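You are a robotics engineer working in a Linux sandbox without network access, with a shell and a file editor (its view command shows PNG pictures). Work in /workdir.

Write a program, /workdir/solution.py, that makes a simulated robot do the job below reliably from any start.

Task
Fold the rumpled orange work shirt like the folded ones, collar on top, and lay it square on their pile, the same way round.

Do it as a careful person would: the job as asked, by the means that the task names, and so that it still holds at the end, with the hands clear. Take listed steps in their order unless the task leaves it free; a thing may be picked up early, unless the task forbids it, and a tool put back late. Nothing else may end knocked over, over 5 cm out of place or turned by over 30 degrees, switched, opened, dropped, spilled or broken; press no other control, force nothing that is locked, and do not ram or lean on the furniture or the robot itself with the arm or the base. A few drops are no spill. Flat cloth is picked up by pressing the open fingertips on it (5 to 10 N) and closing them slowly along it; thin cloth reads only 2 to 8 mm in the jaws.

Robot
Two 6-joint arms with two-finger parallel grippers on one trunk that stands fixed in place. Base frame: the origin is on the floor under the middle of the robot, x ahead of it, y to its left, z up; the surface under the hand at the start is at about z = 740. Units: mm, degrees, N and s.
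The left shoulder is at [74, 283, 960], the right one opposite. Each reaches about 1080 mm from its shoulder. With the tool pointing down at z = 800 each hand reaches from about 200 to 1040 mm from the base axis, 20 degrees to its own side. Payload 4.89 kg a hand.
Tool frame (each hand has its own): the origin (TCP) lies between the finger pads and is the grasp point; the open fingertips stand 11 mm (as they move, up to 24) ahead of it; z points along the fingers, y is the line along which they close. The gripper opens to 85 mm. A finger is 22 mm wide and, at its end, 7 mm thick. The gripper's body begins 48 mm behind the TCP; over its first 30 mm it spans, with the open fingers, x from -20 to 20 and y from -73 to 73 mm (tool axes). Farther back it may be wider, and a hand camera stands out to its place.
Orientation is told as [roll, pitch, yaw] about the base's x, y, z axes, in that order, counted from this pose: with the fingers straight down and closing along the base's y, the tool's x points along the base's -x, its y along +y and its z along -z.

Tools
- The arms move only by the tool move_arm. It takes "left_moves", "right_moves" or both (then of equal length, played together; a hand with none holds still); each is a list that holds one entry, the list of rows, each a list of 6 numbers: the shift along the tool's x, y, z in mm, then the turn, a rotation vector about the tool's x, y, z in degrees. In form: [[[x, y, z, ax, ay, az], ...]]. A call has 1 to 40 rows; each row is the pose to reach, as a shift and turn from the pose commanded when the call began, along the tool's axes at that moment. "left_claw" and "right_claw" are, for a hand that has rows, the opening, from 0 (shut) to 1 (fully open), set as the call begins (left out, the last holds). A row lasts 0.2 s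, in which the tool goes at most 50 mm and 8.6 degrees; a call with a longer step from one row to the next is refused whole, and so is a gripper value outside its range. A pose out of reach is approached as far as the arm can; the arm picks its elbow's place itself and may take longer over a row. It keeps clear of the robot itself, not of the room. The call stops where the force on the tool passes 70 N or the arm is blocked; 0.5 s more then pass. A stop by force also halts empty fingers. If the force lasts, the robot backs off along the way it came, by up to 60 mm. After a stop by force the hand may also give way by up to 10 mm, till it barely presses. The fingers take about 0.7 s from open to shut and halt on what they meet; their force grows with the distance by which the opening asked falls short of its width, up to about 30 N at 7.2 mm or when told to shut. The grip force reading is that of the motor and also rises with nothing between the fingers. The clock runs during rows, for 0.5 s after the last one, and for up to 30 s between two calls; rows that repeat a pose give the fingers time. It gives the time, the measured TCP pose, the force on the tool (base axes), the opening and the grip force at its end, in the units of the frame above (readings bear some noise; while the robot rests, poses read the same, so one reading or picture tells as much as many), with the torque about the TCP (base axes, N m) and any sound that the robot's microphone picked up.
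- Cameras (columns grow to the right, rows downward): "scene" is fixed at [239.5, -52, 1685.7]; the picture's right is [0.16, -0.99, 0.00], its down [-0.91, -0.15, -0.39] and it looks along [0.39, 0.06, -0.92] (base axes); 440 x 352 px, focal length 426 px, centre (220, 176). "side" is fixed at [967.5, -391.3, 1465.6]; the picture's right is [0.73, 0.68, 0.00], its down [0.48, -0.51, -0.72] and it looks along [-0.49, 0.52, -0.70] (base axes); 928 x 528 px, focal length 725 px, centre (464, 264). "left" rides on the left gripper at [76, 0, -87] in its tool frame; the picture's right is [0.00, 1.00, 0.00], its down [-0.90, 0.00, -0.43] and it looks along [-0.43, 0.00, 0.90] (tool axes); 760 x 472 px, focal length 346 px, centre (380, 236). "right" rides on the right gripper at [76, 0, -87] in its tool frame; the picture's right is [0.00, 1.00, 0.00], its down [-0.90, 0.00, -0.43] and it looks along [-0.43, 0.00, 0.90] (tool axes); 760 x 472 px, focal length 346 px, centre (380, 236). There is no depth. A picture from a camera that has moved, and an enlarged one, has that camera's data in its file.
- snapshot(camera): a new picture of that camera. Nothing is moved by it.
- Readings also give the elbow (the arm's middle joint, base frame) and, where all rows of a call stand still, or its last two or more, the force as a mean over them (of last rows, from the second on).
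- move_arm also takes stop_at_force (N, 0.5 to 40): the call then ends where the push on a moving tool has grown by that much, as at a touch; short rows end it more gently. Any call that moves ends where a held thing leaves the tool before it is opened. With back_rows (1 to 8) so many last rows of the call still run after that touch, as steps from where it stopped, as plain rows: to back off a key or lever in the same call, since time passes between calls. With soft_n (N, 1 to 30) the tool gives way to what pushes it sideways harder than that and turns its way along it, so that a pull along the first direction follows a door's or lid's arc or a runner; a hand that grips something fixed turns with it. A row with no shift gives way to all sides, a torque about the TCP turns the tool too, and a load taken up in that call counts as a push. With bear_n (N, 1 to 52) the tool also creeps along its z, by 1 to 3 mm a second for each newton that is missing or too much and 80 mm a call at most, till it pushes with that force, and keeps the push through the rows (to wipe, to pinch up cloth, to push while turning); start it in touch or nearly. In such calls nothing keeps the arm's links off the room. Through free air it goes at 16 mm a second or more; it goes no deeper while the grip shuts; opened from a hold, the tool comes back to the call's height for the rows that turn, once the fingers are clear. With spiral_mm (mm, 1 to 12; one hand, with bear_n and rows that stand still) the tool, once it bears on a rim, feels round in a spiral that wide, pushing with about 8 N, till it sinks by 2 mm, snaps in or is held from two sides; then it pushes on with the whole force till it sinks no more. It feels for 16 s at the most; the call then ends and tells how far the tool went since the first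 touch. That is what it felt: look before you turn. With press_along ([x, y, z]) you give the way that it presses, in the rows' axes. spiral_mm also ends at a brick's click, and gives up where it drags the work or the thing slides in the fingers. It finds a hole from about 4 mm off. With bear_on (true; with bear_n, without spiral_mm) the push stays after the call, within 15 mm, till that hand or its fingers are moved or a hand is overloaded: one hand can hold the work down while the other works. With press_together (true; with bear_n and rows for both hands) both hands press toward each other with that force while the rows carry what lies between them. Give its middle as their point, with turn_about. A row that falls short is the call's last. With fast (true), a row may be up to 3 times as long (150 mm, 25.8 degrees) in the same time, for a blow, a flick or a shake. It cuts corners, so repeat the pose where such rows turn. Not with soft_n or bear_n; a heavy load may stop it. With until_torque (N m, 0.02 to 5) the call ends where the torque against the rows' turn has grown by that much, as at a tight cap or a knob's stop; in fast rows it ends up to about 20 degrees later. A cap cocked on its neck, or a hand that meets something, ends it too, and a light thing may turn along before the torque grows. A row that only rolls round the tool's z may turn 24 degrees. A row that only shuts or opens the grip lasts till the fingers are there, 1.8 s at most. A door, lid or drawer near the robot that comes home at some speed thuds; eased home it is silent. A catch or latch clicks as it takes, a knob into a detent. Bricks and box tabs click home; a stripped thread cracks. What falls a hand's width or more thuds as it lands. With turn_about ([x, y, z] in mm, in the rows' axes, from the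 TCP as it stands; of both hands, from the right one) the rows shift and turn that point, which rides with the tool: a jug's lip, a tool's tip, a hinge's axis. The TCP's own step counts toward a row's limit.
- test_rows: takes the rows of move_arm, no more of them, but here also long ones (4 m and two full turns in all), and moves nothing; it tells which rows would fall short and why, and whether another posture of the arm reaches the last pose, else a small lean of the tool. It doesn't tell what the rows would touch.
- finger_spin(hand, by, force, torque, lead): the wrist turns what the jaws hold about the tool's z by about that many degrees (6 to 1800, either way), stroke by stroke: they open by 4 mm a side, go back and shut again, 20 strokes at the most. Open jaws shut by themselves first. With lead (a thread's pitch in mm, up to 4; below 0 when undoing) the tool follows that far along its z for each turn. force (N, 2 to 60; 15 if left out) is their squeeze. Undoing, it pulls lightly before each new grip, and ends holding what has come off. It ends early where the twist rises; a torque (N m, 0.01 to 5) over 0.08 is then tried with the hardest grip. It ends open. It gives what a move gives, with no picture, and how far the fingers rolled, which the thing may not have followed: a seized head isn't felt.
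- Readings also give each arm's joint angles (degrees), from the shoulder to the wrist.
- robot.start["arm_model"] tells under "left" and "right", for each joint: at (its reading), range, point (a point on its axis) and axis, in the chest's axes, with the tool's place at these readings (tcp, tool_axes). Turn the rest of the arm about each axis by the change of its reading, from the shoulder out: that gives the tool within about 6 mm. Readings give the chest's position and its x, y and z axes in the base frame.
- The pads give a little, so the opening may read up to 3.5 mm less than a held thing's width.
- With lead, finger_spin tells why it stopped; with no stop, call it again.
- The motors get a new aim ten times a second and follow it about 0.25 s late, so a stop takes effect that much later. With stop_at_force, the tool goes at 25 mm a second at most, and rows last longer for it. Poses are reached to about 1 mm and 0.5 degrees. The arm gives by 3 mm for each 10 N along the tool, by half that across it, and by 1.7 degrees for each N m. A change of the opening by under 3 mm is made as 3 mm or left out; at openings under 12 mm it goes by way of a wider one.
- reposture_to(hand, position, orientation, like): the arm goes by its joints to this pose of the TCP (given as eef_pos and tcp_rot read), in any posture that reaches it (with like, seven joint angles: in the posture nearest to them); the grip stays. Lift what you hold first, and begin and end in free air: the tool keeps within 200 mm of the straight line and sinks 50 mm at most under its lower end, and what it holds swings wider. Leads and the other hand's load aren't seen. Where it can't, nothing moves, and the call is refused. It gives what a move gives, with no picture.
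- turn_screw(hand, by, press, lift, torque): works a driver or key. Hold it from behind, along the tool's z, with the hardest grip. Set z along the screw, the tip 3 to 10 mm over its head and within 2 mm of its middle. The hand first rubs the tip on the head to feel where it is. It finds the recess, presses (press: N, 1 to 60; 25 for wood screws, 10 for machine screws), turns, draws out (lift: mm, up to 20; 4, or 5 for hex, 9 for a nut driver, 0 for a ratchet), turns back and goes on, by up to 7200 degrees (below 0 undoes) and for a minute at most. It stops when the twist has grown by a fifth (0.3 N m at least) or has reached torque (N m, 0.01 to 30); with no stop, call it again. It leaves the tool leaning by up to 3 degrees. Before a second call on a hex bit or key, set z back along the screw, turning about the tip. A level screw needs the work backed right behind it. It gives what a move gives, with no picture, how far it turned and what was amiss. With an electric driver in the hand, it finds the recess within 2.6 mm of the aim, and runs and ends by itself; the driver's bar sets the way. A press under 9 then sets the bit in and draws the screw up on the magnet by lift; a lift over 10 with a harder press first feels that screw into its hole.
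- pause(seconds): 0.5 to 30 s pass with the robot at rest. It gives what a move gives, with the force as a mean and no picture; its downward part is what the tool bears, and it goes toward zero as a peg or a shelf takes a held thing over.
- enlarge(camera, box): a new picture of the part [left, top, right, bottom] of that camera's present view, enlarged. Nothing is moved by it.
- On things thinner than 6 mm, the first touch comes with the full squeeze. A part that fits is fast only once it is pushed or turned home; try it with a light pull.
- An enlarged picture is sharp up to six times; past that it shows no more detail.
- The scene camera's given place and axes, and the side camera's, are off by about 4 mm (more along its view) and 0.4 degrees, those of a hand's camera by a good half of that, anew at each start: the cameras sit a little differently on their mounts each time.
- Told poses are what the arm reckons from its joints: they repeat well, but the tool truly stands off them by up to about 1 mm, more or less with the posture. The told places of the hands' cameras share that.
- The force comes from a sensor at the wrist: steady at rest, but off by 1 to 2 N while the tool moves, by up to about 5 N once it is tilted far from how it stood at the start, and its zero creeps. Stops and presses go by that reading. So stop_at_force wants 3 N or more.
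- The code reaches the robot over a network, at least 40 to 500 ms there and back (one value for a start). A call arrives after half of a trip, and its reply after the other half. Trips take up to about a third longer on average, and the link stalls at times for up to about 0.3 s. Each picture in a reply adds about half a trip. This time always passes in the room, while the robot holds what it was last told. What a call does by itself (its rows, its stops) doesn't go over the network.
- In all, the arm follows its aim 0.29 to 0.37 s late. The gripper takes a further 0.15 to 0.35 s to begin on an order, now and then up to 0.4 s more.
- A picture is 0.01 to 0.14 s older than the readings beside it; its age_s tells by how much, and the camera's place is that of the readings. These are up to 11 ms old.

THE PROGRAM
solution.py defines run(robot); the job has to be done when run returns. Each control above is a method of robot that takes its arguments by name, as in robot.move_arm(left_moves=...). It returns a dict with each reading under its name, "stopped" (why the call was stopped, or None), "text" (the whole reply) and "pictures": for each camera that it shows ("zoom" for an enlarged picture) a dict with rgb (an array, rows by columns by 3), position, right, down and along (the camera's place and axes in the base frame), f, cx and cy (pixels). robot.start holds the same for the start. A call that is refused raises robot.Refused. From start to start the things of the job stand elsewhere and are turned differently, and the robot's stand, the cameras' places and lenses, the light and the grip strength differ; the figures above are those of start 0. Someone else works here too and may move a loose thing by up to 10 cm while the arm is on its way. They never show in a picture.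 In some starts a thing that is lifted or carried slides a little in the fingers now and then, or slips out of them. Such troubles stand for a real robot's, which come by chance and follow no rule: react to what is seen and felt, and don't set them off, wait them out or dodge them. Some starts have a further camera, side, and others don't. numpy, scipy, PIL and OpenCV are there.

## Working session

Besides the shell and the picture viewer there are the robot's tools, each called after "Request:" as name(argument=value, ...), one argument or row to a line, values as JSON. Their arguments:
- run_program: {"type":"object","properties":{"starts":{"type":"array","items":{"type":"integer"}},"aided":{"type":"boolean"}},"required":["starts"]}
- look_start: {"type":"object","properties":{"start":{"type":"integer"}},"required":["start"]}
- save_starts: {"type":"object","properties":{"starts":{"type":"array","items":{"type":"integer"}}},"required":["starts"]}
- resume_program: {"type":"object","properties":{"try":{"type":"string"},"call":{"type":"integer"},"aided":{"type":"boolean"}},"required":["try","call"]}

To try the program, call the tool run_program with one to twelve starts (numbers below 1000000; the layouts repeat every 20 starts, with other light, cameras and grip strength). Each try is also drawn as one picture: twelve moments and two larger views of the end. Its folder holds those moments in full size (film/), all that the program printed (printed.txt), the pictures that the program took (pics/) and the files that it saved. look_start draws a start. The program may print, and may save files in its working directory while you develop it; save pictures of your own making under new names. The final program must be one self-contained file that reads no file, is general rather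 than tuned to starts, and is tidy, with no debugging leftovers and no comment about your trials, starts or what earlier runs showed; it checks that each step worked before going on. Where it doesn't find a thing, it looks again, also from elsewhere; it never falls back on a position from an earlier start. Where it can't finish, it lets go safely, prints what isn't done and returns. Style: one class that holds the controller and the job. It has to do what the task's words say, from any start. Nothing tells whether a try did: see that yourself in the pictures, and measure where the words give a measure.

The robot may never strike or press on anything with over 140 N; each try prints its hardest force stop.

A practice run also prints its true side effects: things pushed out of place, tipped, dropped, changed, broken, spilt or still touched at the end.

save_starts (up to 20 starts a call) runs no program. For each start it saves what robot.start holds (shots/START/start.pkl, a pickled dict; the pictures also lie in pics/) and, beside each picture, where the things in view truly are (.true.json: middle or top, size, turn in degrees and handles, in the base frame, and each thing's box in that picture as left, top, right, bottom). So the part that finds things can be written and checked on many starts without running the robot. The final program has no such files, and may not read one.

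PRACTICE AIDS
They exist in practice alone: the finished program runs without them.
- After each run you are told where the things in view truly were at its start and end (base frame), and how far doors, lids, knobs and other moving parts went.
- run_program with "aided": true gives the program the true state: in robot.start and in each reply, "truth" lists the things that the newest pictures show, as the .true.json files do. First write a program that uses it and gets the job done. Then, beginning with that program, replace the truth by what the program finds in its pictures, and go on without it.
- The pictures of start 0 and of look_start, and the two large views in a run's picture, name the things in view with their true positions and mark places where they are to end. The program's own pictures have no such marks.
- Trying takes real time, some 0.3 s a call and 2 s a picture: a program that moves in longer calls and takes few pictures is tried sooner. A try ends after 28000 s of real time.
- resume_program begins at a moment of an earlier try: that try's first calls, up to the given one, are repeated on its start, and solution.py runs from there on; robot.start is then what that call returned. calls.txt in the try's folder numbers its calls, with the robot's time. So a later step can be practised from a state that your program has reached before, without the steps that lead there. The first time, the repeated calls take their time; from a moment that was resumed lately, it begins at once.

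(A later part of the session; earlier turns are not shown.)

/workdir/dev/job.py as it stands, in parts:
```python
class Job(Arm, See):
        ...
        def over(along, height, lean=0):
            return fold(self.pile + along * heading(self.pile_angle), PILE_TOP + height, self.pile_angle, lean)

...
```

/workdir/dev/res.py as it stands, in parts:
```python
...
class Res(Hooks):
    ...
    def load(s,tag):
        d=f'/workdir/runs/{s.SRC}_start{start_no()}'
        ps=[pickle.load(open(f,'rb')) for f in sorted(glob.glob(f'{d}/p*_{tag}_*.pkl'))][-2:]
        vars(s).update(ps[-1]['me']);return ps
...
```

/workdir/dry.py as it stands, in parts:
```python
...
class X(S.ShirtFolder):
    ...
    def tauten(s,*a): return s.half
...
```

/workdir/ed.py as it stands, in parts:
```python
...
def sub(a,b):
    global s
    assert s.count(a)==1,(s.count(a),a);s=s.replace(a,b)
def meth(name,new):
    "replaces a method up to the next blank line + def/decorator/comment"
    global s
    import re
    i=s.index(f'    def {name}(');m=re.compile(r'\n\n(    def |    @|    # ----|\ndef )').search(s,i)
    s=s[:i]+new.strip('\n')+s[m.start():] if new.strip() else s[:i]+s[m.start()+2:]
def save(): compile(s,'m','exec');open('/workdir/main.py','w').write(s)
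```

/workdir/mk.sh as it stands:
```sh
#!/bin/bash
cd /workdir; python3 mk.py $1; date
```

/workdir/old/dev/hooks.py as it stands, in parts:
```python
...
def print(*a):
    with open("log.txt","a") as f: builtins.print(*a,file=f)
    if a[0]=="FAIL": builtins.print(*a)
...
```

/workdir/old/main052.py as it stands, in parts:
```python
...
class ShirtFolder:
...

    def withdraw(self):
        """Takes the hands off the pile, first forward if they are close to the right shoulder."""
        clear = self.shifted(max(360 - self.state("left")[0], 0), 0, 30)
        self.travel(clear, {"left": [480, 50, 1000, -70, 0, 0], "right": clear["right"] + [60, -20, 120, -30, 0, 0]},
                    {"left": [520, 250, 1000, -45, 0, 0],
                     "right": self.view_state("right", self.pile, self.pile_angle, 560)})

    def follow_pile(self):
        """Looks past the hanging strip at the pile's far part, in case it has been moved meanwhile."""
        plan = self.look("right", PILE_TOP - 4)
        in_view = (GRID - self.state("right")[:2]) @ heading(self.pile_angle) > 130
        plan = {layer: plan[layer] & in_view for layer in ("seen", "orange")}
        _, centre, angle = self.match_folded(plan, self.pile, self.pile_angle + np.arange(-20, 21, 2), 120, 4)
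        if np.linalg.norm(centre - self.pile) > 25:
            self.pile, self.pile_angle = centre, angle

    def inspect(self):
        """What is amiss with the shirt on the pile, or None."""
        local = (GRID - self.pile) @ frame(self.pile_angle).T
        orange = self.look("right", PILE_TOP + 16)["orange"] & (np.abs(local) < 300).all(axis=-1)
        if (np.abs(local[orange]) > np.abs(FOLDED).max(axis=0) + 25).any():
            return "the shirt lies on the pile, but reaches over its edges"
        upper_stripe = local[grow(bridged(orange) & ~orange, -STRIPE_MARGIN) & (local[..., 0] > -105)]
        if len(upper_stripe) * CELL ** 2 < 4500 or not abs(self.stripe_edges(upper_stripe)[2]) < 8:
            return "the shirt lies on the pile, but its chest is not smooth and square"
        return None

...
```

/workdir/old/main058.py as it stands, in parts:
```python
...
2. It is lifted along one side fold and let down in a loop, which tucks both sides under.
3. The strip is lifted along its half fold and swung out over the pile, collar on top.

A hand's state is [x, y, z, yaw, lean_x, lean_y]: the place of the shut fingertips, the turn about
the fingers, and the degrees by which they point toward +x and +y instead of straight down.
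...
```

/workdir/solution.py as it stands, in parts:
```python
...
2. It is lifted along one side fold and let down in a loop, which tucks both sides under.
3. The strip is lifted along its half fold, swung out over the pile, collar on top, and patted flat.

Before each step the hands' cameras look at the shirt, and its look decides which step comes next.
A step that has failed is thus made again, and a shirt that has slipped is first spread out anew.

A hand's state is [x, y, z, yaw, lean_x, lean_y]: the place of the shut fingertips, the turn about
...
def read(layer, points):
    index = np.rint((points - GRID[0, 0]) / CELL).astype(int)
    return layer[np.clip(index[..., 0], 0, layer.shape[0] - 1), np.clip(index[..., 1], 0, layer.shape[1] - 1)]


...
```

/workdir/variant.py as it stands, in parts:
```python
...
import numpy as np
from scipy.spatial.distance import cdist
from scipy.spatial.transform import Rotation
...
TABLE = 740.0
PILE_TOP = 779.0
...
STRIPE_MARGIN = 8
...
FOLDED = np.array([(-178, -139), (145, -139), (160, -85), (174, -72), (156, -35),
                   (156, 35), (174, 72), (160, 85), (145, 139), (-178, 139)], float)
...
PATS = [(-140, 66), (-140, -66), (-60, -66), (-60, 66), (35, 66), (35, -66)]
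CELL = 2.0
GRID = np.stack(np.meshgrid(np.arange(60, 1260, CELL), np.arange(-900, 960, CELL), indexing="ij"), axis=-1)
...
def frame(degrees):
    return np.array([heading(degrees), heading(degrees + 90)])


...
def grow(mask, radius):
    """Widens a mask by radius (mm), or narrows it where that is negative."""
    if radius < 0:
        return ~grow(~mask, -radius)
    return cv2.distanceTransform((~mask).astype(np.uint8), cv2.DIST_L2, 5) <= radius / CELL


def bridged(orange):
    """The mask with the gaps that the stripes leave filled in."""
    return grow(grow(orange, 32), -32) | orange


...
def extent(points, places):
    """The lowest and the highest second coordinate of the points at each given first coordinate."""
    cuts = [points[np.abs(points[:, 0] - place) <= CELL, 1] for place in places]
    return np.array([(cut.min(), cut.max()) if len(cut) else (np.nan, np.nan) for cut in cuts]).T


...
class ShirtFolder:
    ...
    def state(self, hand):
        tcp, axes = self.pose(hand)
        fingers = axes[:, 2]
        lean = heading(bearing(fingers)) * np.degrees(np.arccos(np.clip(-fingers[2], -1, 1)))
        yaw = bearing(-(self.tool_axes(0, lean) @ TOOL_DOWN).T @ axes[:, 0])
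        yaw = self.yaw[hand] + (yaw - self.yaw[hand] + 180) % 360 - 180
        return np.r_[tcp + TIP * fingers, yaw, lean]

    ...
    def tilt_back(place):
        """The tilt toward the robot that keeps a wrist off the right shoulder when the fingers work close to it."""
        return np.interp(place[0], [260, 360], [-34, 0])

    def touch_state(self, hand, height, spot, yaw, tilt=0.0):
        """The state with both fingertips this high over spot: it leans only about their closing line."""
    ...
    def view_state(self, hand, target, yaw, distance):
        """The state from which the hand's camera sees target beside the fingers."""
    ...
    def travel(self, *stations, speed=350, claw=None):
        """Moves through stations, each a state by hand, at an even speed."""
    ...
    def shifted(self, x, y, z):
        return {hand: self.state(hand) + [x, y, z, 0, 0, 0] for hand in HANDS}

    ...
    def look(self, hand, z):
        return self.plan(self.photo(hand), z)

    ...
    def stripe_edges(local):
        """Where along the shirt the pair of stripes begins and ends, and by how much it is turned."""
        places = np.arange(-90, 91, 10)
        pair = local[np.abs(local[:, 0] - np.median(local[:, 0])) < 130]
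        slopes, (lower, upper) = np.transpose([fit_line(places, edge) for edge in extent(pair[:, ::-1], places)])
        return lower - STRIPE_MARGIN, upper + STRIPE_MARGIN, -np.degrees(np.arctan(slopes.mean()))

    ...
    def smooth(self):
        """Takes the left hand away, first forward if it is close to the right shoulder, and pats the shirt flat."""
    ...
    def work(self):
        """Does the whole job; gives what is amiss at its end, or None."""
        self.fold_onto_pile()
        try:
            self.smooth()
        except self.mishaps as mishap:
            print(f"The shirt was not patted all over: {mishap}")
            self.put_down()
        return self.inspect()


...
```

```bash
cd /workdir; cat dev/r6.py; echo ------; cat t18.py; echo ------; cat rs2.sh; echo ------; cat mk.py; echo -----; cat lk.py; echo -----; cat fin.py; echo ----; cat ed.py; echo ---; cat dry.py
```

```text
def run(robot):
    s=ShirtFolder(robot);ims=[]
    s.pile,s.pile_angle,s.table_edge=np.array(PILE[:2]),PILE[2],300
    def top():
        s.travel({"right": s.view_state("right", s.pile, s.pile_angle, 560)})
        r=robot.snapshot(camera='right');p=r['pictures']['right'];t=r['truth']
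        f=lambda v:((np.array(v)[...,:2]-s.pile)@frame(s.pile_angle).T).round().astype(int).tolist()
        print('mid',f(t[0]['centre']),t[0]['centre'][2],'neck',f(t[0]['neck']),'hem',f(t[0]['own_corners'][:2]),'rect',f(t[0]['corners']),t[0]['top_z'])
        X,Y=np.meshgrid(np.arange(230,-230,-1.2),np.arange(210,-210,-1.2),indexing='ij');P=np.dstack([s.pile+np.dstack([X,Y])@frame(s.pile_angle),X*0+795])
        r=P-p['position'];dd=np.maximum(r@p['along'],1);a,b=r@p['right']/dd,r@p['down']/dd
        im=cv2.remap(p['rgb'],(p['cx']+p['f']*a-.5).astype('f4'),(p['cy']+p['f']*b-.5).astype('f4'),1)
        cv2.polylines(im,[np.c_[(210-FOLDED[:,1])/1.2,(230-FOLDED[:,0])/1.2].astype('i4')],1,(0,255,255));ims.append(im)
    top()
    for group in PUSH:
        for along,side,depth in group:
            st=lambda across,h:{'right':s.touch_state('right',PILE_TOP-TABLE+h,s.pile+np.array([along,side*across])@frame(s.pile_angle),s.pile_angle)}
            s.travel(st(205,90),claw=0)
            s.travel(st(205,-12),st(165,-10),st(152,5),st(depth,5),st(depth,5),speed=60)
            print('f',s.reading['right_wrist_force'])
            s.travel(st(190,8),st(190,90),speed=150)
        top()
    cv2.imwrite('look.png',np.hstack(ims)[...,::-1])
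------
import cv2,numpy as np,glob,sys,os,pickle,json,main as S
from scipy.ndimage import grey_opening
L=pickle.load(open('lay.pkl','rb'));F=S.ShirtFolder.__new__(S.ShirtFolder);F.table_edge=None;R=[]
for N in '033 039 040 048 051 058 059 060'.split():
  for d in glob.glob(f'runs/{N}_*'):
    n=int(d.split('start')[1]);c,a=np.array(L[n%20]['c'])[:2],L[n%20]['a']
    if n in(7009,404,406,409): continue
    j=sorted(glob.glob(d+'/pics/*_right.json'))[-1];p={k:np.array(v) for k,v in json.load(open(j)).items()};p['rgb']=cv2.imread(j[:-4]+'png')[...,::-1].copy()
    pl=F.plan(p,795);g=(S.GRID-c)@S.frame(a).T;o=S.bridged(pl['orange']&(abs(g)<300).all(2));places=np.arange(-20,171,4)
    for side in(1,-1):
        e=np.fmax(S.extent(g[o]*[1,side],places)[1],130);b=e-grey_opening(e,15)
        R.append((b.max(),places[b.argmax()],e.max(),places[e.argmax()],int(N),n,side))
R=np.array(R);np.set_printoptions(suppress=True,precision=0,linewidth=150)
print(len(R));print(R[np.argsort(-R[:,0])[:16]]);print(R[np.argsort(-R[:,2])[:20]])
------
#!/bin/bash
# rs2.sh start devfile "python line"
cd /workdir; python3 - <<F
import pickle
m=pickle.load(open('lay.pkl','rb'))[$1%20]
open('solution.py','w').write(open('main.py').read()+open('dev/$2.py').read()+f"\nPILE={[float(m['c'][0])-3,float(m['c'][1]),float(m['a'])]}\n$3\n")
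F
------
# builds solution.py from main.py, dev hooks and dev/<name>.py, whose "#SUB old ==> new" lines patch main.py
import sys
s=open('/workdir/main.py').read()
if sys.argv[1]!='final':
    g=open(f'/workdir/dev/{sys.argv[1]}.py').read()
    for l in g.split('\n'):
        if l.startswith('#SUB '):
            a,b=l[5:].split(' ==> ');assert s.count(a)==1,(s.count(a),a);s=s.replace(a,b)
    open('/workdir/variant.py','w').write(s+'\nimport os\ndef start_no(): return int(os.environ.get("N",0))\nlog=lambda *a:0\n'+g.split('#HOOKS')[0])
    s+=open('/workdir/dev/hooks.py').read()+g
else: open('/workdir/variant.py','w').write(s)
compile(s,'s','exec');open('/workdir/solution.py','w').write(s)
-----
import cv2,glob,numpy as np,sys
f=sorted(glob.glob('runs/*/look.png'))[-int(sys.argv[1]):];print(f);cv2.imwrite('m.png',np.hstack([cv2.imread(x) for x in f]))
-----
# end views and measures of final builds
import cv2,numpy as np,glob,sys,os,pickle,json,main as S
L=pickle.load(open('lay.pkl','rb'));N=(sys.argv+[sorted(os.listdir('runs'))[-1][:3]])[1]
F=S.ShirtFolder.__new__(S.ShirtFolder);F.table_edge=None;ims=[];res=1.15;f=lambda a:' '.join('%4.0f'%v for v in a)
X,Y=np.meshgrid(np.arange(225,-225,-res),np.arange(200,-200,-res),indexing='ij')
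for d in sorted(glob.glob(f'runs/{N}_*'),key=lambda d:int(d.split('start')[1])):
    n=int(d.split('start')[1]);c,a=np.array(L[n%20]['c'])[:2],L[n%20]['a']
    j=sorted(glob.glob(d+'/pics/*_right.json'))[-1];p={k:np.array(v) for k,v in json.load(open(j)).items()};p['rgb']=cv2.imread(j[:-4]+'png')[...,::-1].copy()
    pl=F.plan(p,792);g=(S.GRID-c)@S.frame(a).T;o=pl['orange']&(abs(g)<230).all(2);loc=g[o];e=S.extent(loc,[-112,-20,40,90,125])
    st=g[S.grow(S.bridged(o)&~o,-8)&(g[...,0]>-105)]
    print(f'{n:6d} L{n%20:2d} left {f(e[1])} right {f(-e[0])} | box {loc[:,1].max():.0f} {-loc[:,1].min():.0f} {loc[:,0].max():.0f} {-loc[:,0].min():.0f} size {np.ptp(loc[:,1]):.0f}x{np.ptp(loc[:,0]):.0f} collar {F.find_collar(loc+[500,0])[0]:3.0f} skew {F.stripe_edges(st)[2]:4.1f}')
    r=np.dstack([c+np.dstack([X,Y])@S.frame(a),X*0+792])-p['position'];dd=r@p['along']
    im=cv2.remap(p['rgb'],(p['cx']+p['f']*(r@p['right'])/dd-.5).astype('f4'),(p['cy']+p['f']*(r@p['down'])/dd-.5).astype('f4'),1)
    cv2.rectangle(im,(int(57/res),int(39/res)),(int(343/res),int(411/res)),(0,255,255));cv2.putText(im,str(n),(4,20),0,.6,(255,255,255),2);ims.append(im)
while len(ims)%4: ims.append(ims[0]*0)
cv2.imwrite('m.png',np.vstack([np.hstack(ims[i:i+4]) for i in range(0,len(ims),4)])[...,::-1])
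----
s=open('/workdir/main.py').read()
def sub(a,b):
    global s
    assert s.count(a)==1,(s.count(a),a);s=s.replace(a,b)
def meth(name,new):
    "replaces a method up to the next blank line + def/decorator/comment"
    global s
    import re
    i=s.index(f'    def {name}(');m=re.compile(r'\n\n(    def |    @|    # ----|\ndef )').search(s,i)
    s=s[:i]+new.strip('\n')+s[m.start():] if new.strip() else s[:i]+s[m.start()+2:]
def save(): compile(s,'m','exec');open('/workdir/main.py','w').write(s)
---
# kinematic dry run with a fake robot: python3 dry.py layouts [scenario]
import pickle,json,numpy as np,sys,os,traceback
from scipy.spatial.transform import Rotation as Rot
import variant as S
src=open('/workdir/old/dev/hooks.py').read();G=dict(np=np,SIDE=S.SIDE,ARM_BASE=S.ARM_BASE);exec(src[src.index('SG='):src.index('class Hooks')],G)
R0=np.diag([-1.,1,-1]);L=pickle.load(open('/workdir/lay.pkl','rb'));XE=list(G['XE'].values());W={}
class Fake:
    class Refused(Exception): pass
    def __init__(s,n,slip=None):
        s.start=pickle.load(open(f'/workdir/shots/{n}/start.pkl','rb'));s.n=n;s.slip=slip
        s.hem=[np.array(t['own_corners'])[:2,:2] for c in s.start['pictures'] for t in json.load(open(f'/workdir/shots/{n}/pics/000_{c}.true.json'))['things'] if t['name'][0]=='o'][0]
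        s.r=dict(s.start,stopped=None);s.cnt={}
    def move_arm(s,**a):
        s.r=dict(s.r,stopped=None);P={};n=len(a.get('left_moves',a.get('right_moves'))[0])
        st=[f for f in traceback.extract_stack() if f.filename.endswith('variant.py') and f.name not in('work','run','send','play','carry','travel','rest')]
        tag='>'.join(f.name for f in st);s.cnt[tag]=s.cnt.get(tag,0)+1
        for h in S.HANDS:
            M=np.array(a.get(h+'_moves',[[[0]*6]*n])[0],float);d=np.diff(np.r_[[[0]*6],M],axis=0);k=3 if a.get('fast') else 1
            Q=Rot.from_rotvec(np.r_[[[0]*3],M[:,3:]],degrees=True)
            if np.linalg.norm(d[:,:3],axis=1).max()>50*k or np.degrees((Q[:-1].inv()*Q[1:]).magnitude()).max()>8.6*k: print('REFUSED',s.n,tag,h)
            R=Rot.from_euler('xyz',s.r[h+'_tcp_rot'],degrees=True).as_matrix()@R0
            P[h]=[(s.r[h+'_eef_pos']+R@M[i,:3],R@Q[i+1].as_matrix()) for i in range(n)]
            if s.slip and s.slip[:2]==(tag,s.cnt[tag]): P[h]=P[h][:max(1,int(n*s.slip[2]))];s.r['stopped']='slip'
            s.r[h+'_eef_pos']=P[h][-1][0];s.r[h+'_tcp_rot']=Rot.from_matrix(P[h][-1][1]@R0).as_euler('xyz',degrees=True)
            if h+'_claw' in a: s.r[h+'_opening']=max(5,85*a[h+'_claw']);s.r[h+'_finger_force']=30
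        if a.get('fast'):
            w=W.setdefault(tag+':%d'%st[-1].lineno,{})
            for i,(p,q) in enumerate(zip(P['left'],P['right'])):
                G['Q6'].update(left=0,right=0);c=G['clear'](p,q)
                for k,v in dict(clear=c[:3],D=-max(c[3:5]),q5=c[5],low=c[6],own=c[7],q6=-int(max(G['Q6'].values()))).items(): w[k]=min(w.get(k,(v,s.n,i)),(v,s.n,i))
        return s.r
class X(S.ShirtFolder):
    script=[]
    def photo(s,*a): pass
    merge=follow_pile=inspect=photo
    def plan(s,*a): return dict(orange=np.ones(1))
    def clearance(s,p):
        c=super().clearance(p) if os.environ.get("C") else 100
        if c<20: print("  own clearance",s.robot.n,round(c))
        return c
    def find_table_edge(s,p): s.table_edge=XE[s.robot.n]-8
    def match_folded(s,*a): return 1,L[s.robot.n]['c'],L[s.robot.n]['a']
    now=None
    def find_chest(s,p):
        s.now=s.todo.pop(0) if s.todo else 'strip' if s.now=='flat' else 'flat'
        if s.now=='strip': return s.find_half_fold(p)[0]-[0,130]
    def find_side_fold(s,p):
        if s.now=='flat': x=s.spread_x+150;s.half=305;return np.array([[x,s.collar_y+680],[x,s.collar_y+90]])
    def find_hem(s,p):
        s.half=220;x,y=s.spread_x,s.collar_y;A=np.array
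        if s.now is None: return True
        if s.now=='hem': l,r=s.robot.hem;return dict(left=l,right=r),S.bearing(l-r)-90,False
        if s.now=='down': return dict(left=A([x+235,y+90]),right=A([x-235,y+90])),-90,False
        if s.now=='up': return dict(right=A([x+235,y+90]),left=A([x-235,y+90])),-90,True
        if s.now=='again': return dict(left=A([x+235,y+695]),right=A([x-235,min(y+695,560)])),90,True
    def beside_pile(s,p): return np.ones(10000)
    def find_loose_grips(s,p,both_hands):
        half,turn,s.half=s.now;c=np.array([s.spread_x,s.collar_y+200])
        if half in S.HANDS: return {half:(c+[turn,200*(half=='left')],-45)}
        return {h:(c+S.SIDE[h]*half*S.heading(turn+90),turn) for h in S.HANDS}
    def find_corner(s,p,c,f,side): return c,f+(12 if s.now=='hem' else 0)*side
    def find_half_fold(s,p): return s.shirt_place+[12,8],S.STRIP_ANGLE+1,255
    def tauten(s,*a): return s.half
S.print=lambda *a:None
for n in eval(sys.argv[1]):
    x=X(Fake(n,eval(sys.argv[3]) if len(sys.argv)>3 else None));x.todo=eval(sys.argv[2]) if len(sys.argv)>2 else ['hem'];r=x.work()
    if r: print(n,r)
lim=dict(clear=(45,),D=-808,q5=25,low=55,own=30,q6=-171)
for k,w in W.items():
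    b={q:v for q,v in w.items() if v[0]<lim[q]}
    if b: print(k,b)
```

```bash
cd /workdir; python3 - <<'F'
from ed import *
sub("from scipy.spatial.distance import cdist","from scipy.ndimage import grey_opening\nfrom scipy.spatial.distance import cdist")
meth('smooth','''
    def withdraw(self):
        """Takes the left hand away, first forward if it is close to the right shoulder."""
        clear = self.shifted(max(360 - self.state("left")[0], 0), 0, 30)
        self.travel(clear, {"left": [480, 50, 1000, -70, 0, 0], "right": clear["right"] + [60, -20, 120, -30, 0, 0]},
                    {"left": [520, 250, 1000, -45, 0, 0], "right": np.r_[self.pile, 950, self.pile_angle, 0, 0]})

    def on_pile(self, along, across, height):
        """The right hand's station with its fingertips this high over the pile."""
        spot = self.pile + np.array([along, across]) @ frame(self.pile_angle)
        height += PILE_TOP - TABLE
        return {"right": self.touch_state("right", height, spot, self.pile_angle, self.tilt_back(spot))}

    def pat_flat(self):
        for spot in PATS:
            self.travel(*(self.on_pile(*spot, height) for height in (75, 75, 4, 4, 4, 75)), speed=150, claw=0.8)

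    def tuck_in(self, along, side, depth):
        """With the back of a finger, pushes what sticks out at a side in to depth from the pile's middle."""
        def way(*points):
            return (self.on_pile(along, side * across, height) for across, height in points)

        self.travel(*way((205, 90)), claw=0)
        self.travel(*way((205, -12), (165, -10), (max(depth + 7, 152), 5), (depth + 7, 5), (depth + 7, 5)), speed=60)
        self.travel(*way((190, 8), (190, 90)), speed=150)
''')
meth('inspect','''
    def look_at_top(self):
        """The top shirt from straight above: its points and those of its stripes, along and across the pile."""
        self.travel({"right": self.view_state("right", self.pile, self.pile_angle, 560)})
        local = (GRID - self.pile) @ frame(self.pile_angle).T
        orange = self.look("right", PILE_TOP + 16)["orange"] & (np.abs(local) < 300).all(axis=-1)
        return local[bridged(orange)], local[grow(bridged(orange) & ~orange, -STRIPE_MARGIN)]

    @staticmethod
    def find_tucks(points):
        """The tucks that the top shirt needs, where a corner pokes out of a side or the side hangs over."""
        places, tucks = np.arange(-20, 171, 4), []
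        for side in (1, -1):
            edge = np.fmax(extent(points * [1, side], places)[1], 130)
            even = grey_opening(edge, 15)
            if (edge - even).max() > 9.5:
                corner = edge - even > (edge - even).max() - 2
                tucks.append((np.median(places[corner]), side, np.median(even[corner]) - 18))
            elif edge.max() > 162:
                tucks.append((np.median(places[edge > edge.max() - 4]), side, edge.max() - 16))
        return tucks

    def neaten(self):
        """Pats the shirt flat and tucks in what sticks out."""
        self.withdraw()
        self.pat_flat()
        for _ in range(2):
            tucks = self.find_tucks(self.look_at_top()[0])
            if not tucks:
                return
            for tuck in tucks:
                self.tuck_in(*tuck)
            self.pat_flat()

    def inspect(self):
        """What is amiss with the shirt on the pile, or None."""
        points, stripes = self.look_at_top()
        if (np.abs(points) > np.abs(FOLDED).max(axis=0) + 25).any():
            return "the shirt lies on the pile, but reaches over its edges"
        upper_stripe = stripes[stripes[:, 0] > -105]
        if len(upper_stripe) * CELL ** 2 < 4500 or not abs(self.stripe_edges(upper_stripe)[2]) < 8:
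            return "the shirt lies on the pile, but its chest is not smooth and square"
        return None
''')
sub("            self.smooth()\n","            self.neaten()\n")
sub("The shirt was not patted all over","The shirt was not neatened all over")
save()
F
cat > dev/r7.py <<'F'
def run(robot):
    s=ShirtFolder(robot);ims=[]
    s.pile,s.pile_angle,s.table_edge=np.array(PILE[:2]),PILE[2],300
    def top():
        s.travel({"right": s.view_state("right", s.pile, s.pile_angle, 560)})
        r=robot.snapshot(camera='right');p=r['pictures']['right'];t=r['truth']
        f=lambda v:((np.array(v)[...,:2]-s.pile)@frame(s.pile_angle).T).round().astype(int).tolist()
        print('mid',f(t[0]['centre']),t[0]['centre'][2],'neck',f(t[0]['neck']),'hem',f(t[0]['own_corners'][:2]),'rect',f(t[0]['corners']),t[0]['top_z'])
        X,Y=np.meshgrid(np.arange(230,-230,-1.2),np.arange(210,-210,-1.2),indexing='ij');P=np.dstack([s.pile+np.dstack([X,Y])@frame(s.pile_angle),X*0+795])
        r=P-p['position'];dd=np.maximum(r@p['along'],1);a,b=r@p['right']/dd,r@p['down']/dd
        im=cv2.remap(p['rgb'],(p['cx']+p['f']*a-.5).astype('f4'),(p['cy']+p['f']*b-.5).astype('f4'),1)
        cv2.polylines(im,[np.c_[(210-FOLDED[:,1])/1.2,(230-FOLDED[:,0])/1.2].astype('i4')],1,(0,255,255));ims.append(im)
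    top()
    for _ in range(2):
        tucks=s.find_tucks(s.look_at_top()[0]);print(np.round(tucks))
        if not tucks: break
        for t in tucks: s.tuck_in(*t)
        top()
        s.pat_flat()
        top()
    print(s.inspect())
    ims+=[ims[0]*0]*(5-len(ims))
    cv2.imwrite('look.png',np.hstack(ims)[...,::-1])
F
sed -i 's/np.hstack/np.vstack/' lk.py
./rs2.sh 281136 r7 ""
```

```text
(no output)
```

Request:
resume_program(
  try="060_start281136",
  call=73,
  aided=true,
)

```text
start 281136: the program ran to its end; ended at 206 s after 21 calls; force stops 0; side effects: none; picture: runs/063_start281136/film.png
truly, at the start (base frame, mm): orange work shirt middle [603.0, -22.0, 759.0], its own corners (two of the hem, then the upper outer ends) [[883.0, 235.0, 742.0], [841.0, -254.0, 742.0], [543.0, -173.0, 741.0], [409.0, 149.0, 741.0]], the middle of its top edge [461.0, -170.0, 747.0], 52% lying open; folded work shirt middle [645.0, -482.0, 769.0], turned -99.0 degrees; folded work shirt middle [650.0, -480.0, 749.0], turned -102.0 degrees
truly, at the end (base frame, mm): orange work shirt middle [633.0, -486.0, 792.0], its own corners (two of the hem, then the upper outer ends) [[776.0, -405.0, 791.0], [720.0, -639.0, 811.0], [722.0, -532.0, 784.0], [741.0, -514.0, 790.0]], the middle of its top edge [808.0, -498.0, 781.0], 29% lying open
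mid [-8, -4] 793.0 neck [167, 11] hem [[120, 98], [100, -150]] rect [[151, -132], [159, 144], [-167, 115], [-173, -132]] 818.0
[[ 98.  -1. 127.]]
mid [-8, -4] 793.0 neck [167, 11] hem [[120, 98], [102, -139]] rect [[164, -115], [159, 144], [-167, 115], [-173, -132]] 822.0
mid [-8, -4] 792.0 neck [166, 11] hem [[120, 98], [101, -142]] rect [[150, -129], [159, 144], [-167, 117], [-173, -132]] 820.0
[]
None
```

```bash
cd /workdir; ./rs2.sh 97151 r7 ""
```

```text
(no output)
```

Request:
resume_program(
  try="059_start97151",
  call=67,
  aided=true,
)

```text
start 97151: the program ran to its end; ended at 196 s after 21 calls; force stops 0; side effects: none; picture: runs/064_start97151/film.png
truly, at the start (base frame, mm): orange work shirt middle [621.0, 242.0, 759.0], its own corners (two of the hem, then the upper outer ends) [[916.0, 482.0, 742.0], [845.0, -3.0, 742.0], [553.0, 95.0, 741.0], [438.0, 424.0, 741.0]], the middle of its top edge [471.0, 102.0, 747.0], 52% lying open; folded work shirt middle [673.0, -249.0, 769.0], turned -84.0 degrees; folded work shirt middle [676.0, -240.0, 749.0], turned -87.0 degrees
truly, at the end (base frame, mm): orange work shirt middle [658.0, -250.0, 791.0], its own corners (two of the hem, then the upper outer ends) [[769.0, -126.0, 792.0], [800.0, -326.0, 789.0], [757.0, -314.0, 802.0], [760.0, -247.0, 798.0]], the middle of its top edge [831.0, -240.0, 781.0], 28% lying open
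mid [-12, 0] 792.0 neck [161, -8] hem [[109, 119], [121, -90]] rect [[-169, -135], [151, -145], [151, 127], [-169, 131]] 820.0
[[ 88.   1. 121.]]
mid [-12, -1] 792.0 neck [161, -8] hem [[111, 110], [121, -90]] rect [[-169, -135], [151, -145], [150, 124], [-169, 131]] 823.0
mid [-12, 0] 791.0 neck [161, -8] hem [[111, 112], [121, -90]] rect [[-169, -135], [151, -146], [149, 126], [-169, 132]] 821.0
[]
None
```

```bash
cd /workdir; ./rs2.sh 7053 r7 ""
```

```text
(no output)
```

Request:
resume_program(
  try="058_start7053",
  call=67,
  aided=true,
)

```text
start 7053: the program ran to its end; ended at 256 s after 34 calls; force stops 0; side effects: none; picture: runs/065_start7053/film.png
truly, at the start (base frame, mm): orange work shirt middle [597.0, 82.0, 759.0], its own corners (two of the hem, then the upper outer ends) [[906.0, 304.0, 742.0], [805.0, -176.0, 742.0], [519.0, -60.0, 741.0], [425.0, 276.0, 741.0]], the middle of its top edge [438.0, -47.0, 746.0], 52% lying open; folded work shirt middle [650.0, -423.0, 769.0], turned -92.0 degrees; folded work shirt middle [655.0, -422.0, 749.0], turned -94.0 degrees
truly, at the end (base frame, mm): orange work shirt middle [635.0, -416.0, 792.0], its own corners (two of the hem, then the upper outer ends) [[779.0, -320.0, 788.0], [759.0, -499.0, 785.0], [736.0, -459.0, 791.0], [745.0, -408.0, 786.0]], the middle of its top edge [816.0, -419.0, 781.0], 29% lying open
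mid [-12, 7] 792.0 neck [169, 10] hem [[126, 108], [115, -72]] rect [[-174, -127], [171, -100], [140, 162], [-172, 133]] 816.0
[[ 92.   1. 151.]]
mid [-12, 7] 792.0 neck [169, 10] hem [[127, 108], [115, -72]] rect [[-174, -127], [171, -100], [141, 160], [-172, 133]] 816.0
mid [-12, 7] 792.0 neck [169, 10] hem [[127, 108], [115, -72]] rect [[-174, -127], [171, -100], [140, 161], [-173, 133]] 816.0
[[ 92.   1. 147.]]
mid [-12, 7] 792.0 neck [169, 10] hem [[128, 108], [115, -72]] rect [[-174, -127], [171, -100], [141, 160], [-173, 133]] 816.0
mid [-12, 7] 792.0 neck [169, 10] hem [[128, 108], [115, -72]] rect [[-174, -127], [171, -100], [141, 160], [-173, 133]] 816.0
None
```

```bash
cd /workdir; ./rs2.sh 6000 r7 ""
```

```text
(no output)
```

Request:
resume_program(
  try="040_start6000",
  call=60,
  aided=true,
)

```text
start 6000: the program ran to its end; ended at 203 s after 34 calls; force stops 0; side effects: none; picture: runs/066_start6000/film.png
truly, at the start (base frame, mm): orange work shirt middle [629.0, 27.0, 759.0], its own corners (two of the hem, then the upper outer ends) [[885.0, 308.0, 742.0], [886.0, -183.0, 742.0], [582.0, -128.0, 741.0], [421.0, 181.0, 741.0]], the middle of its top edge [500.0, -132.0, 747.0], 52% lying open; folded work shirt middle [710.0, -471.0, 769.0], turned -97.0 degrees; folded work shirt middle [715.0, -471.0, 749.0], turned -99.0 degrees
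truly, at the end (base frame, mm): orange work shirt middle [699.0, -455.0, 791.0], its own corners (two of the hem, then the upper outer ends) [[827.0, -333.0, 767.0], [822.0, -568.0, 789.0], [793.0, -488.0, 784.0], [812.0, -457.0, 786.0]], the middle of its top edge [880.0, -466.0, 781.0], 29% lying open
mid [-10, 15] 792.0 neck [172, 26] hem [[104, 156], [128, -81]] rect [[165, -112], [139, 174], [-173, 134], [-167, -130]] 818.0
[[ 78.   1. 156.]]
mid [-10, 15] 792.0 neck [172, 26] hem [[104, 152], [128, -81]] rect [[164, -112], [135, 171], [-172, 134], [-167, -130]] 818.0
mid [-10, 15] 791.0 neck [171, 26] hem [[103, 153], [126, -82]] rect [[163, -113], [135, 171], [-172, 135], [-167, -130]] 814.0
[[ 38.   1. 151.]]
mid [-10, 15] 791.0 neck [171, 26] hem [[102, 152], [126, -82]] rect [[163, -113], [133, 171], [-172, 135], [-167, -130]] 814.0
mid [-10, 15] 791.0 neck [171, 26] hem [[102, 152], [126, -82]] rect [[163, -113], [133, 171], [-171, 135], [-167, -129]] 814.0
the shirt lies on the pile, but reaches over its edges
```

```bash
cd /workdir; python3 lk.py 4; cp old/main059.py solution.py
```

```text
['runs/063_start281136/look.png', 'runs/064_start97151/look.png', 'runs/065_start7053/look.png', 'runs/066_start6000/look.png']
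```

View /workdir/m.png

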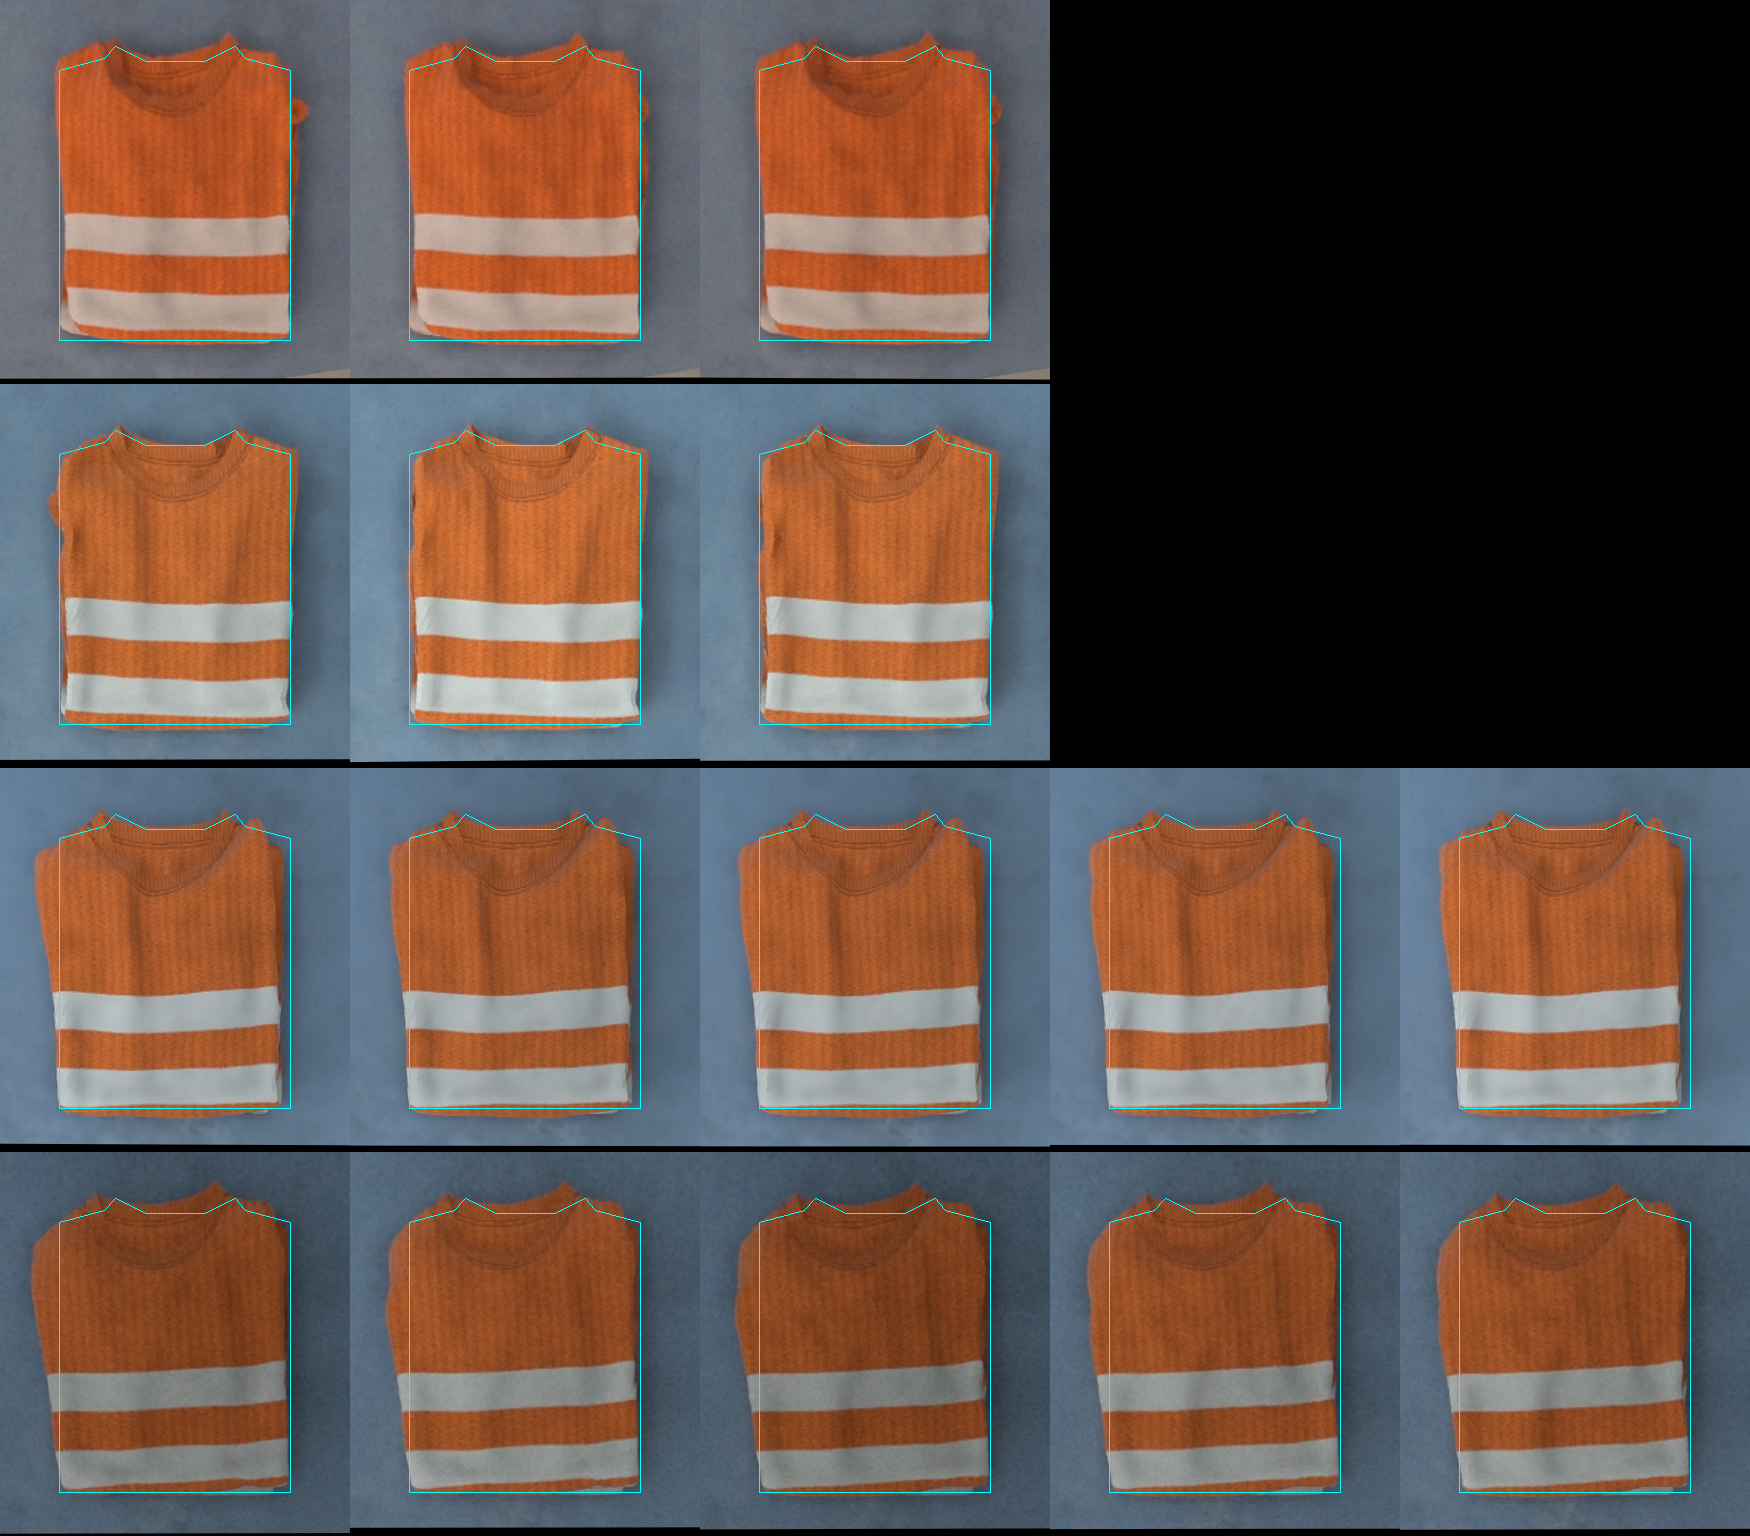

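```bash
cd /workdir; python3 - <<'F'
from ed import *
sub("edge.max() - 16","edge.max() - 27")
sub("np.median(even[corner]) - 18","np.median(even[corner]) - 20")
save()
F
./rs2.sh 6000 r7 ""
```

```text
(no output)
```

Request:
resume_program(
  try="040_start6000",
  call=60,
  aided=true,
)

```text
start 6000: the program ran to its end; ended at 204 s after 34 calls; force stops 0; side effects: none; picture: runs/067_start6000/film.png
truly, at the start (base frame, mm): orange work shirt middle [629.0, 27.0, 759.0], its own corners (two of the hem, then the upper outer ends) [[885.0, 308.0, 742.0], [886.0, -183.0, 742.0], [582.0, -128.0, 741.0], [421.0, 181.0, 741.0]], the middle of its top edge [500.0, -132.0, 747.0], 52% lying open; folded work shirt middle [710.0, -471.0, 769.0], turned -97.0 degrees; folded work shirt middle [715.0, -471.0, 749.0], turned -99.0 degrees
truly, at the end (base frame, mm): orange work shirt middle [699.0, -456.0, 792.0], its own corners (two of the hem, then the upper outer ends) [[831.0, -341.0, 784.0], [822.0, -568.0, 789.0], [793.0, -488.0, 784.0], [812.0, -458.0, 786.0]], the middle of its top edge [879.0, -466.0, 781.0], 30% lying open
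mid [-10, 15] 792.0 neck [172, 26] hem [[104, 156], [128, -81]] rect [[165, -112], [139, 174], [-173, 134], [-167, -130]] 818.0
[[ 76.   1. 145.]]
mid [-10, 14] 793.0 neck [172, 26] hem [[107, 143], [128, -81]] rect [[164, -112], [135, 171], [-172, 134], [-167, -130]] 818.0
mid [-10, 14] 792.0 neck [171, 26] hem [[107, 143], [127, -82]] rect [[163, -114], [136, 171], [-169, 136], [-167, -130]] 815.0
[[ 50.   1. 137.]]
mid [-10, 14] 792.0 neck [171, 26] hem [[107, 143], [126, -82]] rect [[163, -114], [134, 172], [-171, 135], [-167, -130]] 817.0
mid [-10, 14] 792.0 neck [170, 26] hem [[107, 144], [126, -82]] rect [[162, -114], [135, 172], [-170, 136], [-168, -129]] 814.0
the shirt lies on the pile, but reaches over its edges
```

```bash
cd /workdir; ./rs2.sh 7053 r7 ""
```

```text
(no output)
```

Request:
resume_program(
  try="058_start7053",
  call=67,
  aided=true,
)

```text
start 7053: the program ran to its end; ended at 215 s after 21 calls; force stops 0; side effects: none; picture: runs/068_start7053/film.png
truly, at the start (base frame, mm): orange work shirt middle [597.0, 82.0, 759.0], its own corners (two of the hem, then the upper outer ends) [[906.0, 304.0, 742.0], [805.0, -176.0, 742.0], [519.0, -60.0, 741.0], [425.0, 276.0, 741.0]], the middle of its top edge [438.0, -47.0, 746.0], 52% lying open; folded work shirt middle [650.0, -423.0, 769.0], turned -92.0 degrees; folded work shirt middle [655.0, -422.0, 749.0], turned -94.0 degrees
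truly, at the end (base frame, mm): orange work shirt middle [635.0, -416.0, 792.0], its own corners (two of the hem, then the upper outer ends) [[779.0, -320.0, 788.0], [759.0, -499.0, 785.0], [736.0, -459.0, 791.0], [745.0, -408.0, 786.0]], the middle of its top edge [816.0, -419.0, 781.0], 28% lying open
mid [-12, 7] 792.0 neck [169, 10] hem [[126, 108], [115, -72]] rect [[-174, -127], [171, -100], [140, 162], [-172, 133]] 816.0
[[ 92.   1. 140.]]
mid [-12, 7] 792.0 neck [169, 10] hem [[128, 108], [115, -72]] rect [[-174, -127], [171, -100], [141, 157], [-172, 133]] 819.0
mid [-12, 7] 792.0 neck [169, 10] hem [[128, 108], [115, -72]] rect [[-174, -127], [171, -100], [141, 158], [-173, 133]] 817.0
[]
None
```

```bash
cd /workdir; python3 lk.py 2; cp old/main059.py solution.py
```

```text
['runs/067_start6000/look.png', 'runs/068_start7053/look.png']
```

View /workdir/m.png

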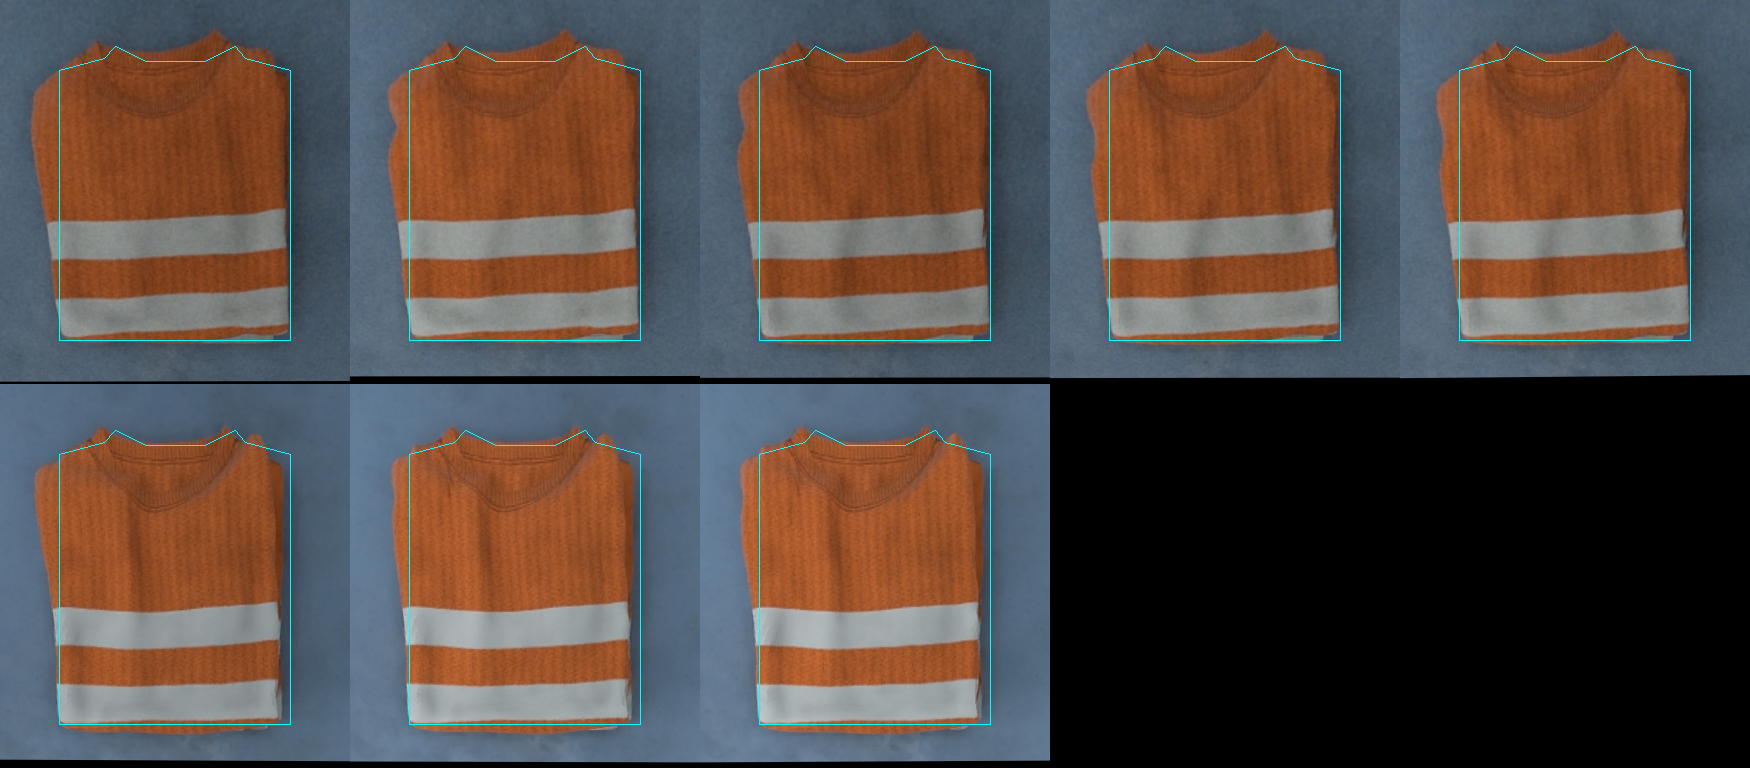

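```bash
cd /workdir; python3 - <<'F'
from ed import *
sub("3. The strip is lifted along its half fold, swung out over the pile, collar on top, and patted flat.\n",
    "3. The strip is lifted along its half fold and swung out over the pile, collar on top.\n4. It is patted flat, and what sticks out at its sides is tucked in.\n")
sub("\n\nBefore each step the hands'","\n\nBefore each step the hands'")
save()
F
python3 - <<'F'
s=open('/workdir/dry.py').read()
if 'find_tucks' not in s:
    s=s.replace("    def tauten(s,*a)","    def look_at_top(s):\n        s.travel({'right': s.view_state('right', s.pile, s.pile_angle, 560)});return 0,0\n    def find_tucks(s,p): return [(a,d,120) for a in(-20,160) for d in(1,-1)]\n    def tauten(s,*a)")
    s=s.replace("S.print=lambda *a:None","S.print=print")
open('/workdir/dry.py','w').write(s)
F
./mk.sh final; C=1 timeout 550 python3 dry.py "range(20)" 2>&1 | tail -30; awk 'length>120' solution.py; python3 -c "
import pickle,numpy as np
L=pickle.load(open('lay.pkl','rb'));print([(n,np.round(L[n]['c'][:2]).tolist(),round(L[n]['a'])) for n in range(20)])"
```

```text
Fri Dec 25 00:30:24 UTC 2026
fold_onto_pile>lift_half_fold:715 {'clear': ((40, 'w2', 'tool'), 19, 9)}
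fold_onto_pile>stack:733 {'clear': ((40, 'w2', 'upper'), 7, 2), 'D': (-811, 7, 5)}
[(0, [710.0, -471.0], -7), (1, [700.0, -436.0], -2), (2, [750.0, -348.0], -14), (3, [774.0, -449.0], -8), (4, [737.0, -434.0], 7), (5, [491.0, -420.0], -7), (6, [628.0, -426.0], 2), (7, [702.0, -536.0], 12), (8, [656.0, -427.0], 15), (9, [417.0, -513.0], -2), (10, [751.0, -522.0], 5), (11, [673.0, -249.0], 6), (12, [629.0, -480.0], 16), (13, [650.0, -423.0], -2), (14, [575.0, -339.0], 6), (15, [622.0, -498.0], 5), (16, [645.0, -483.0], -9), (17, [723.0, -419.0], 7), (18, [565.0, -294.0], 10), (19, [693.0, -502.0], -11)]
```

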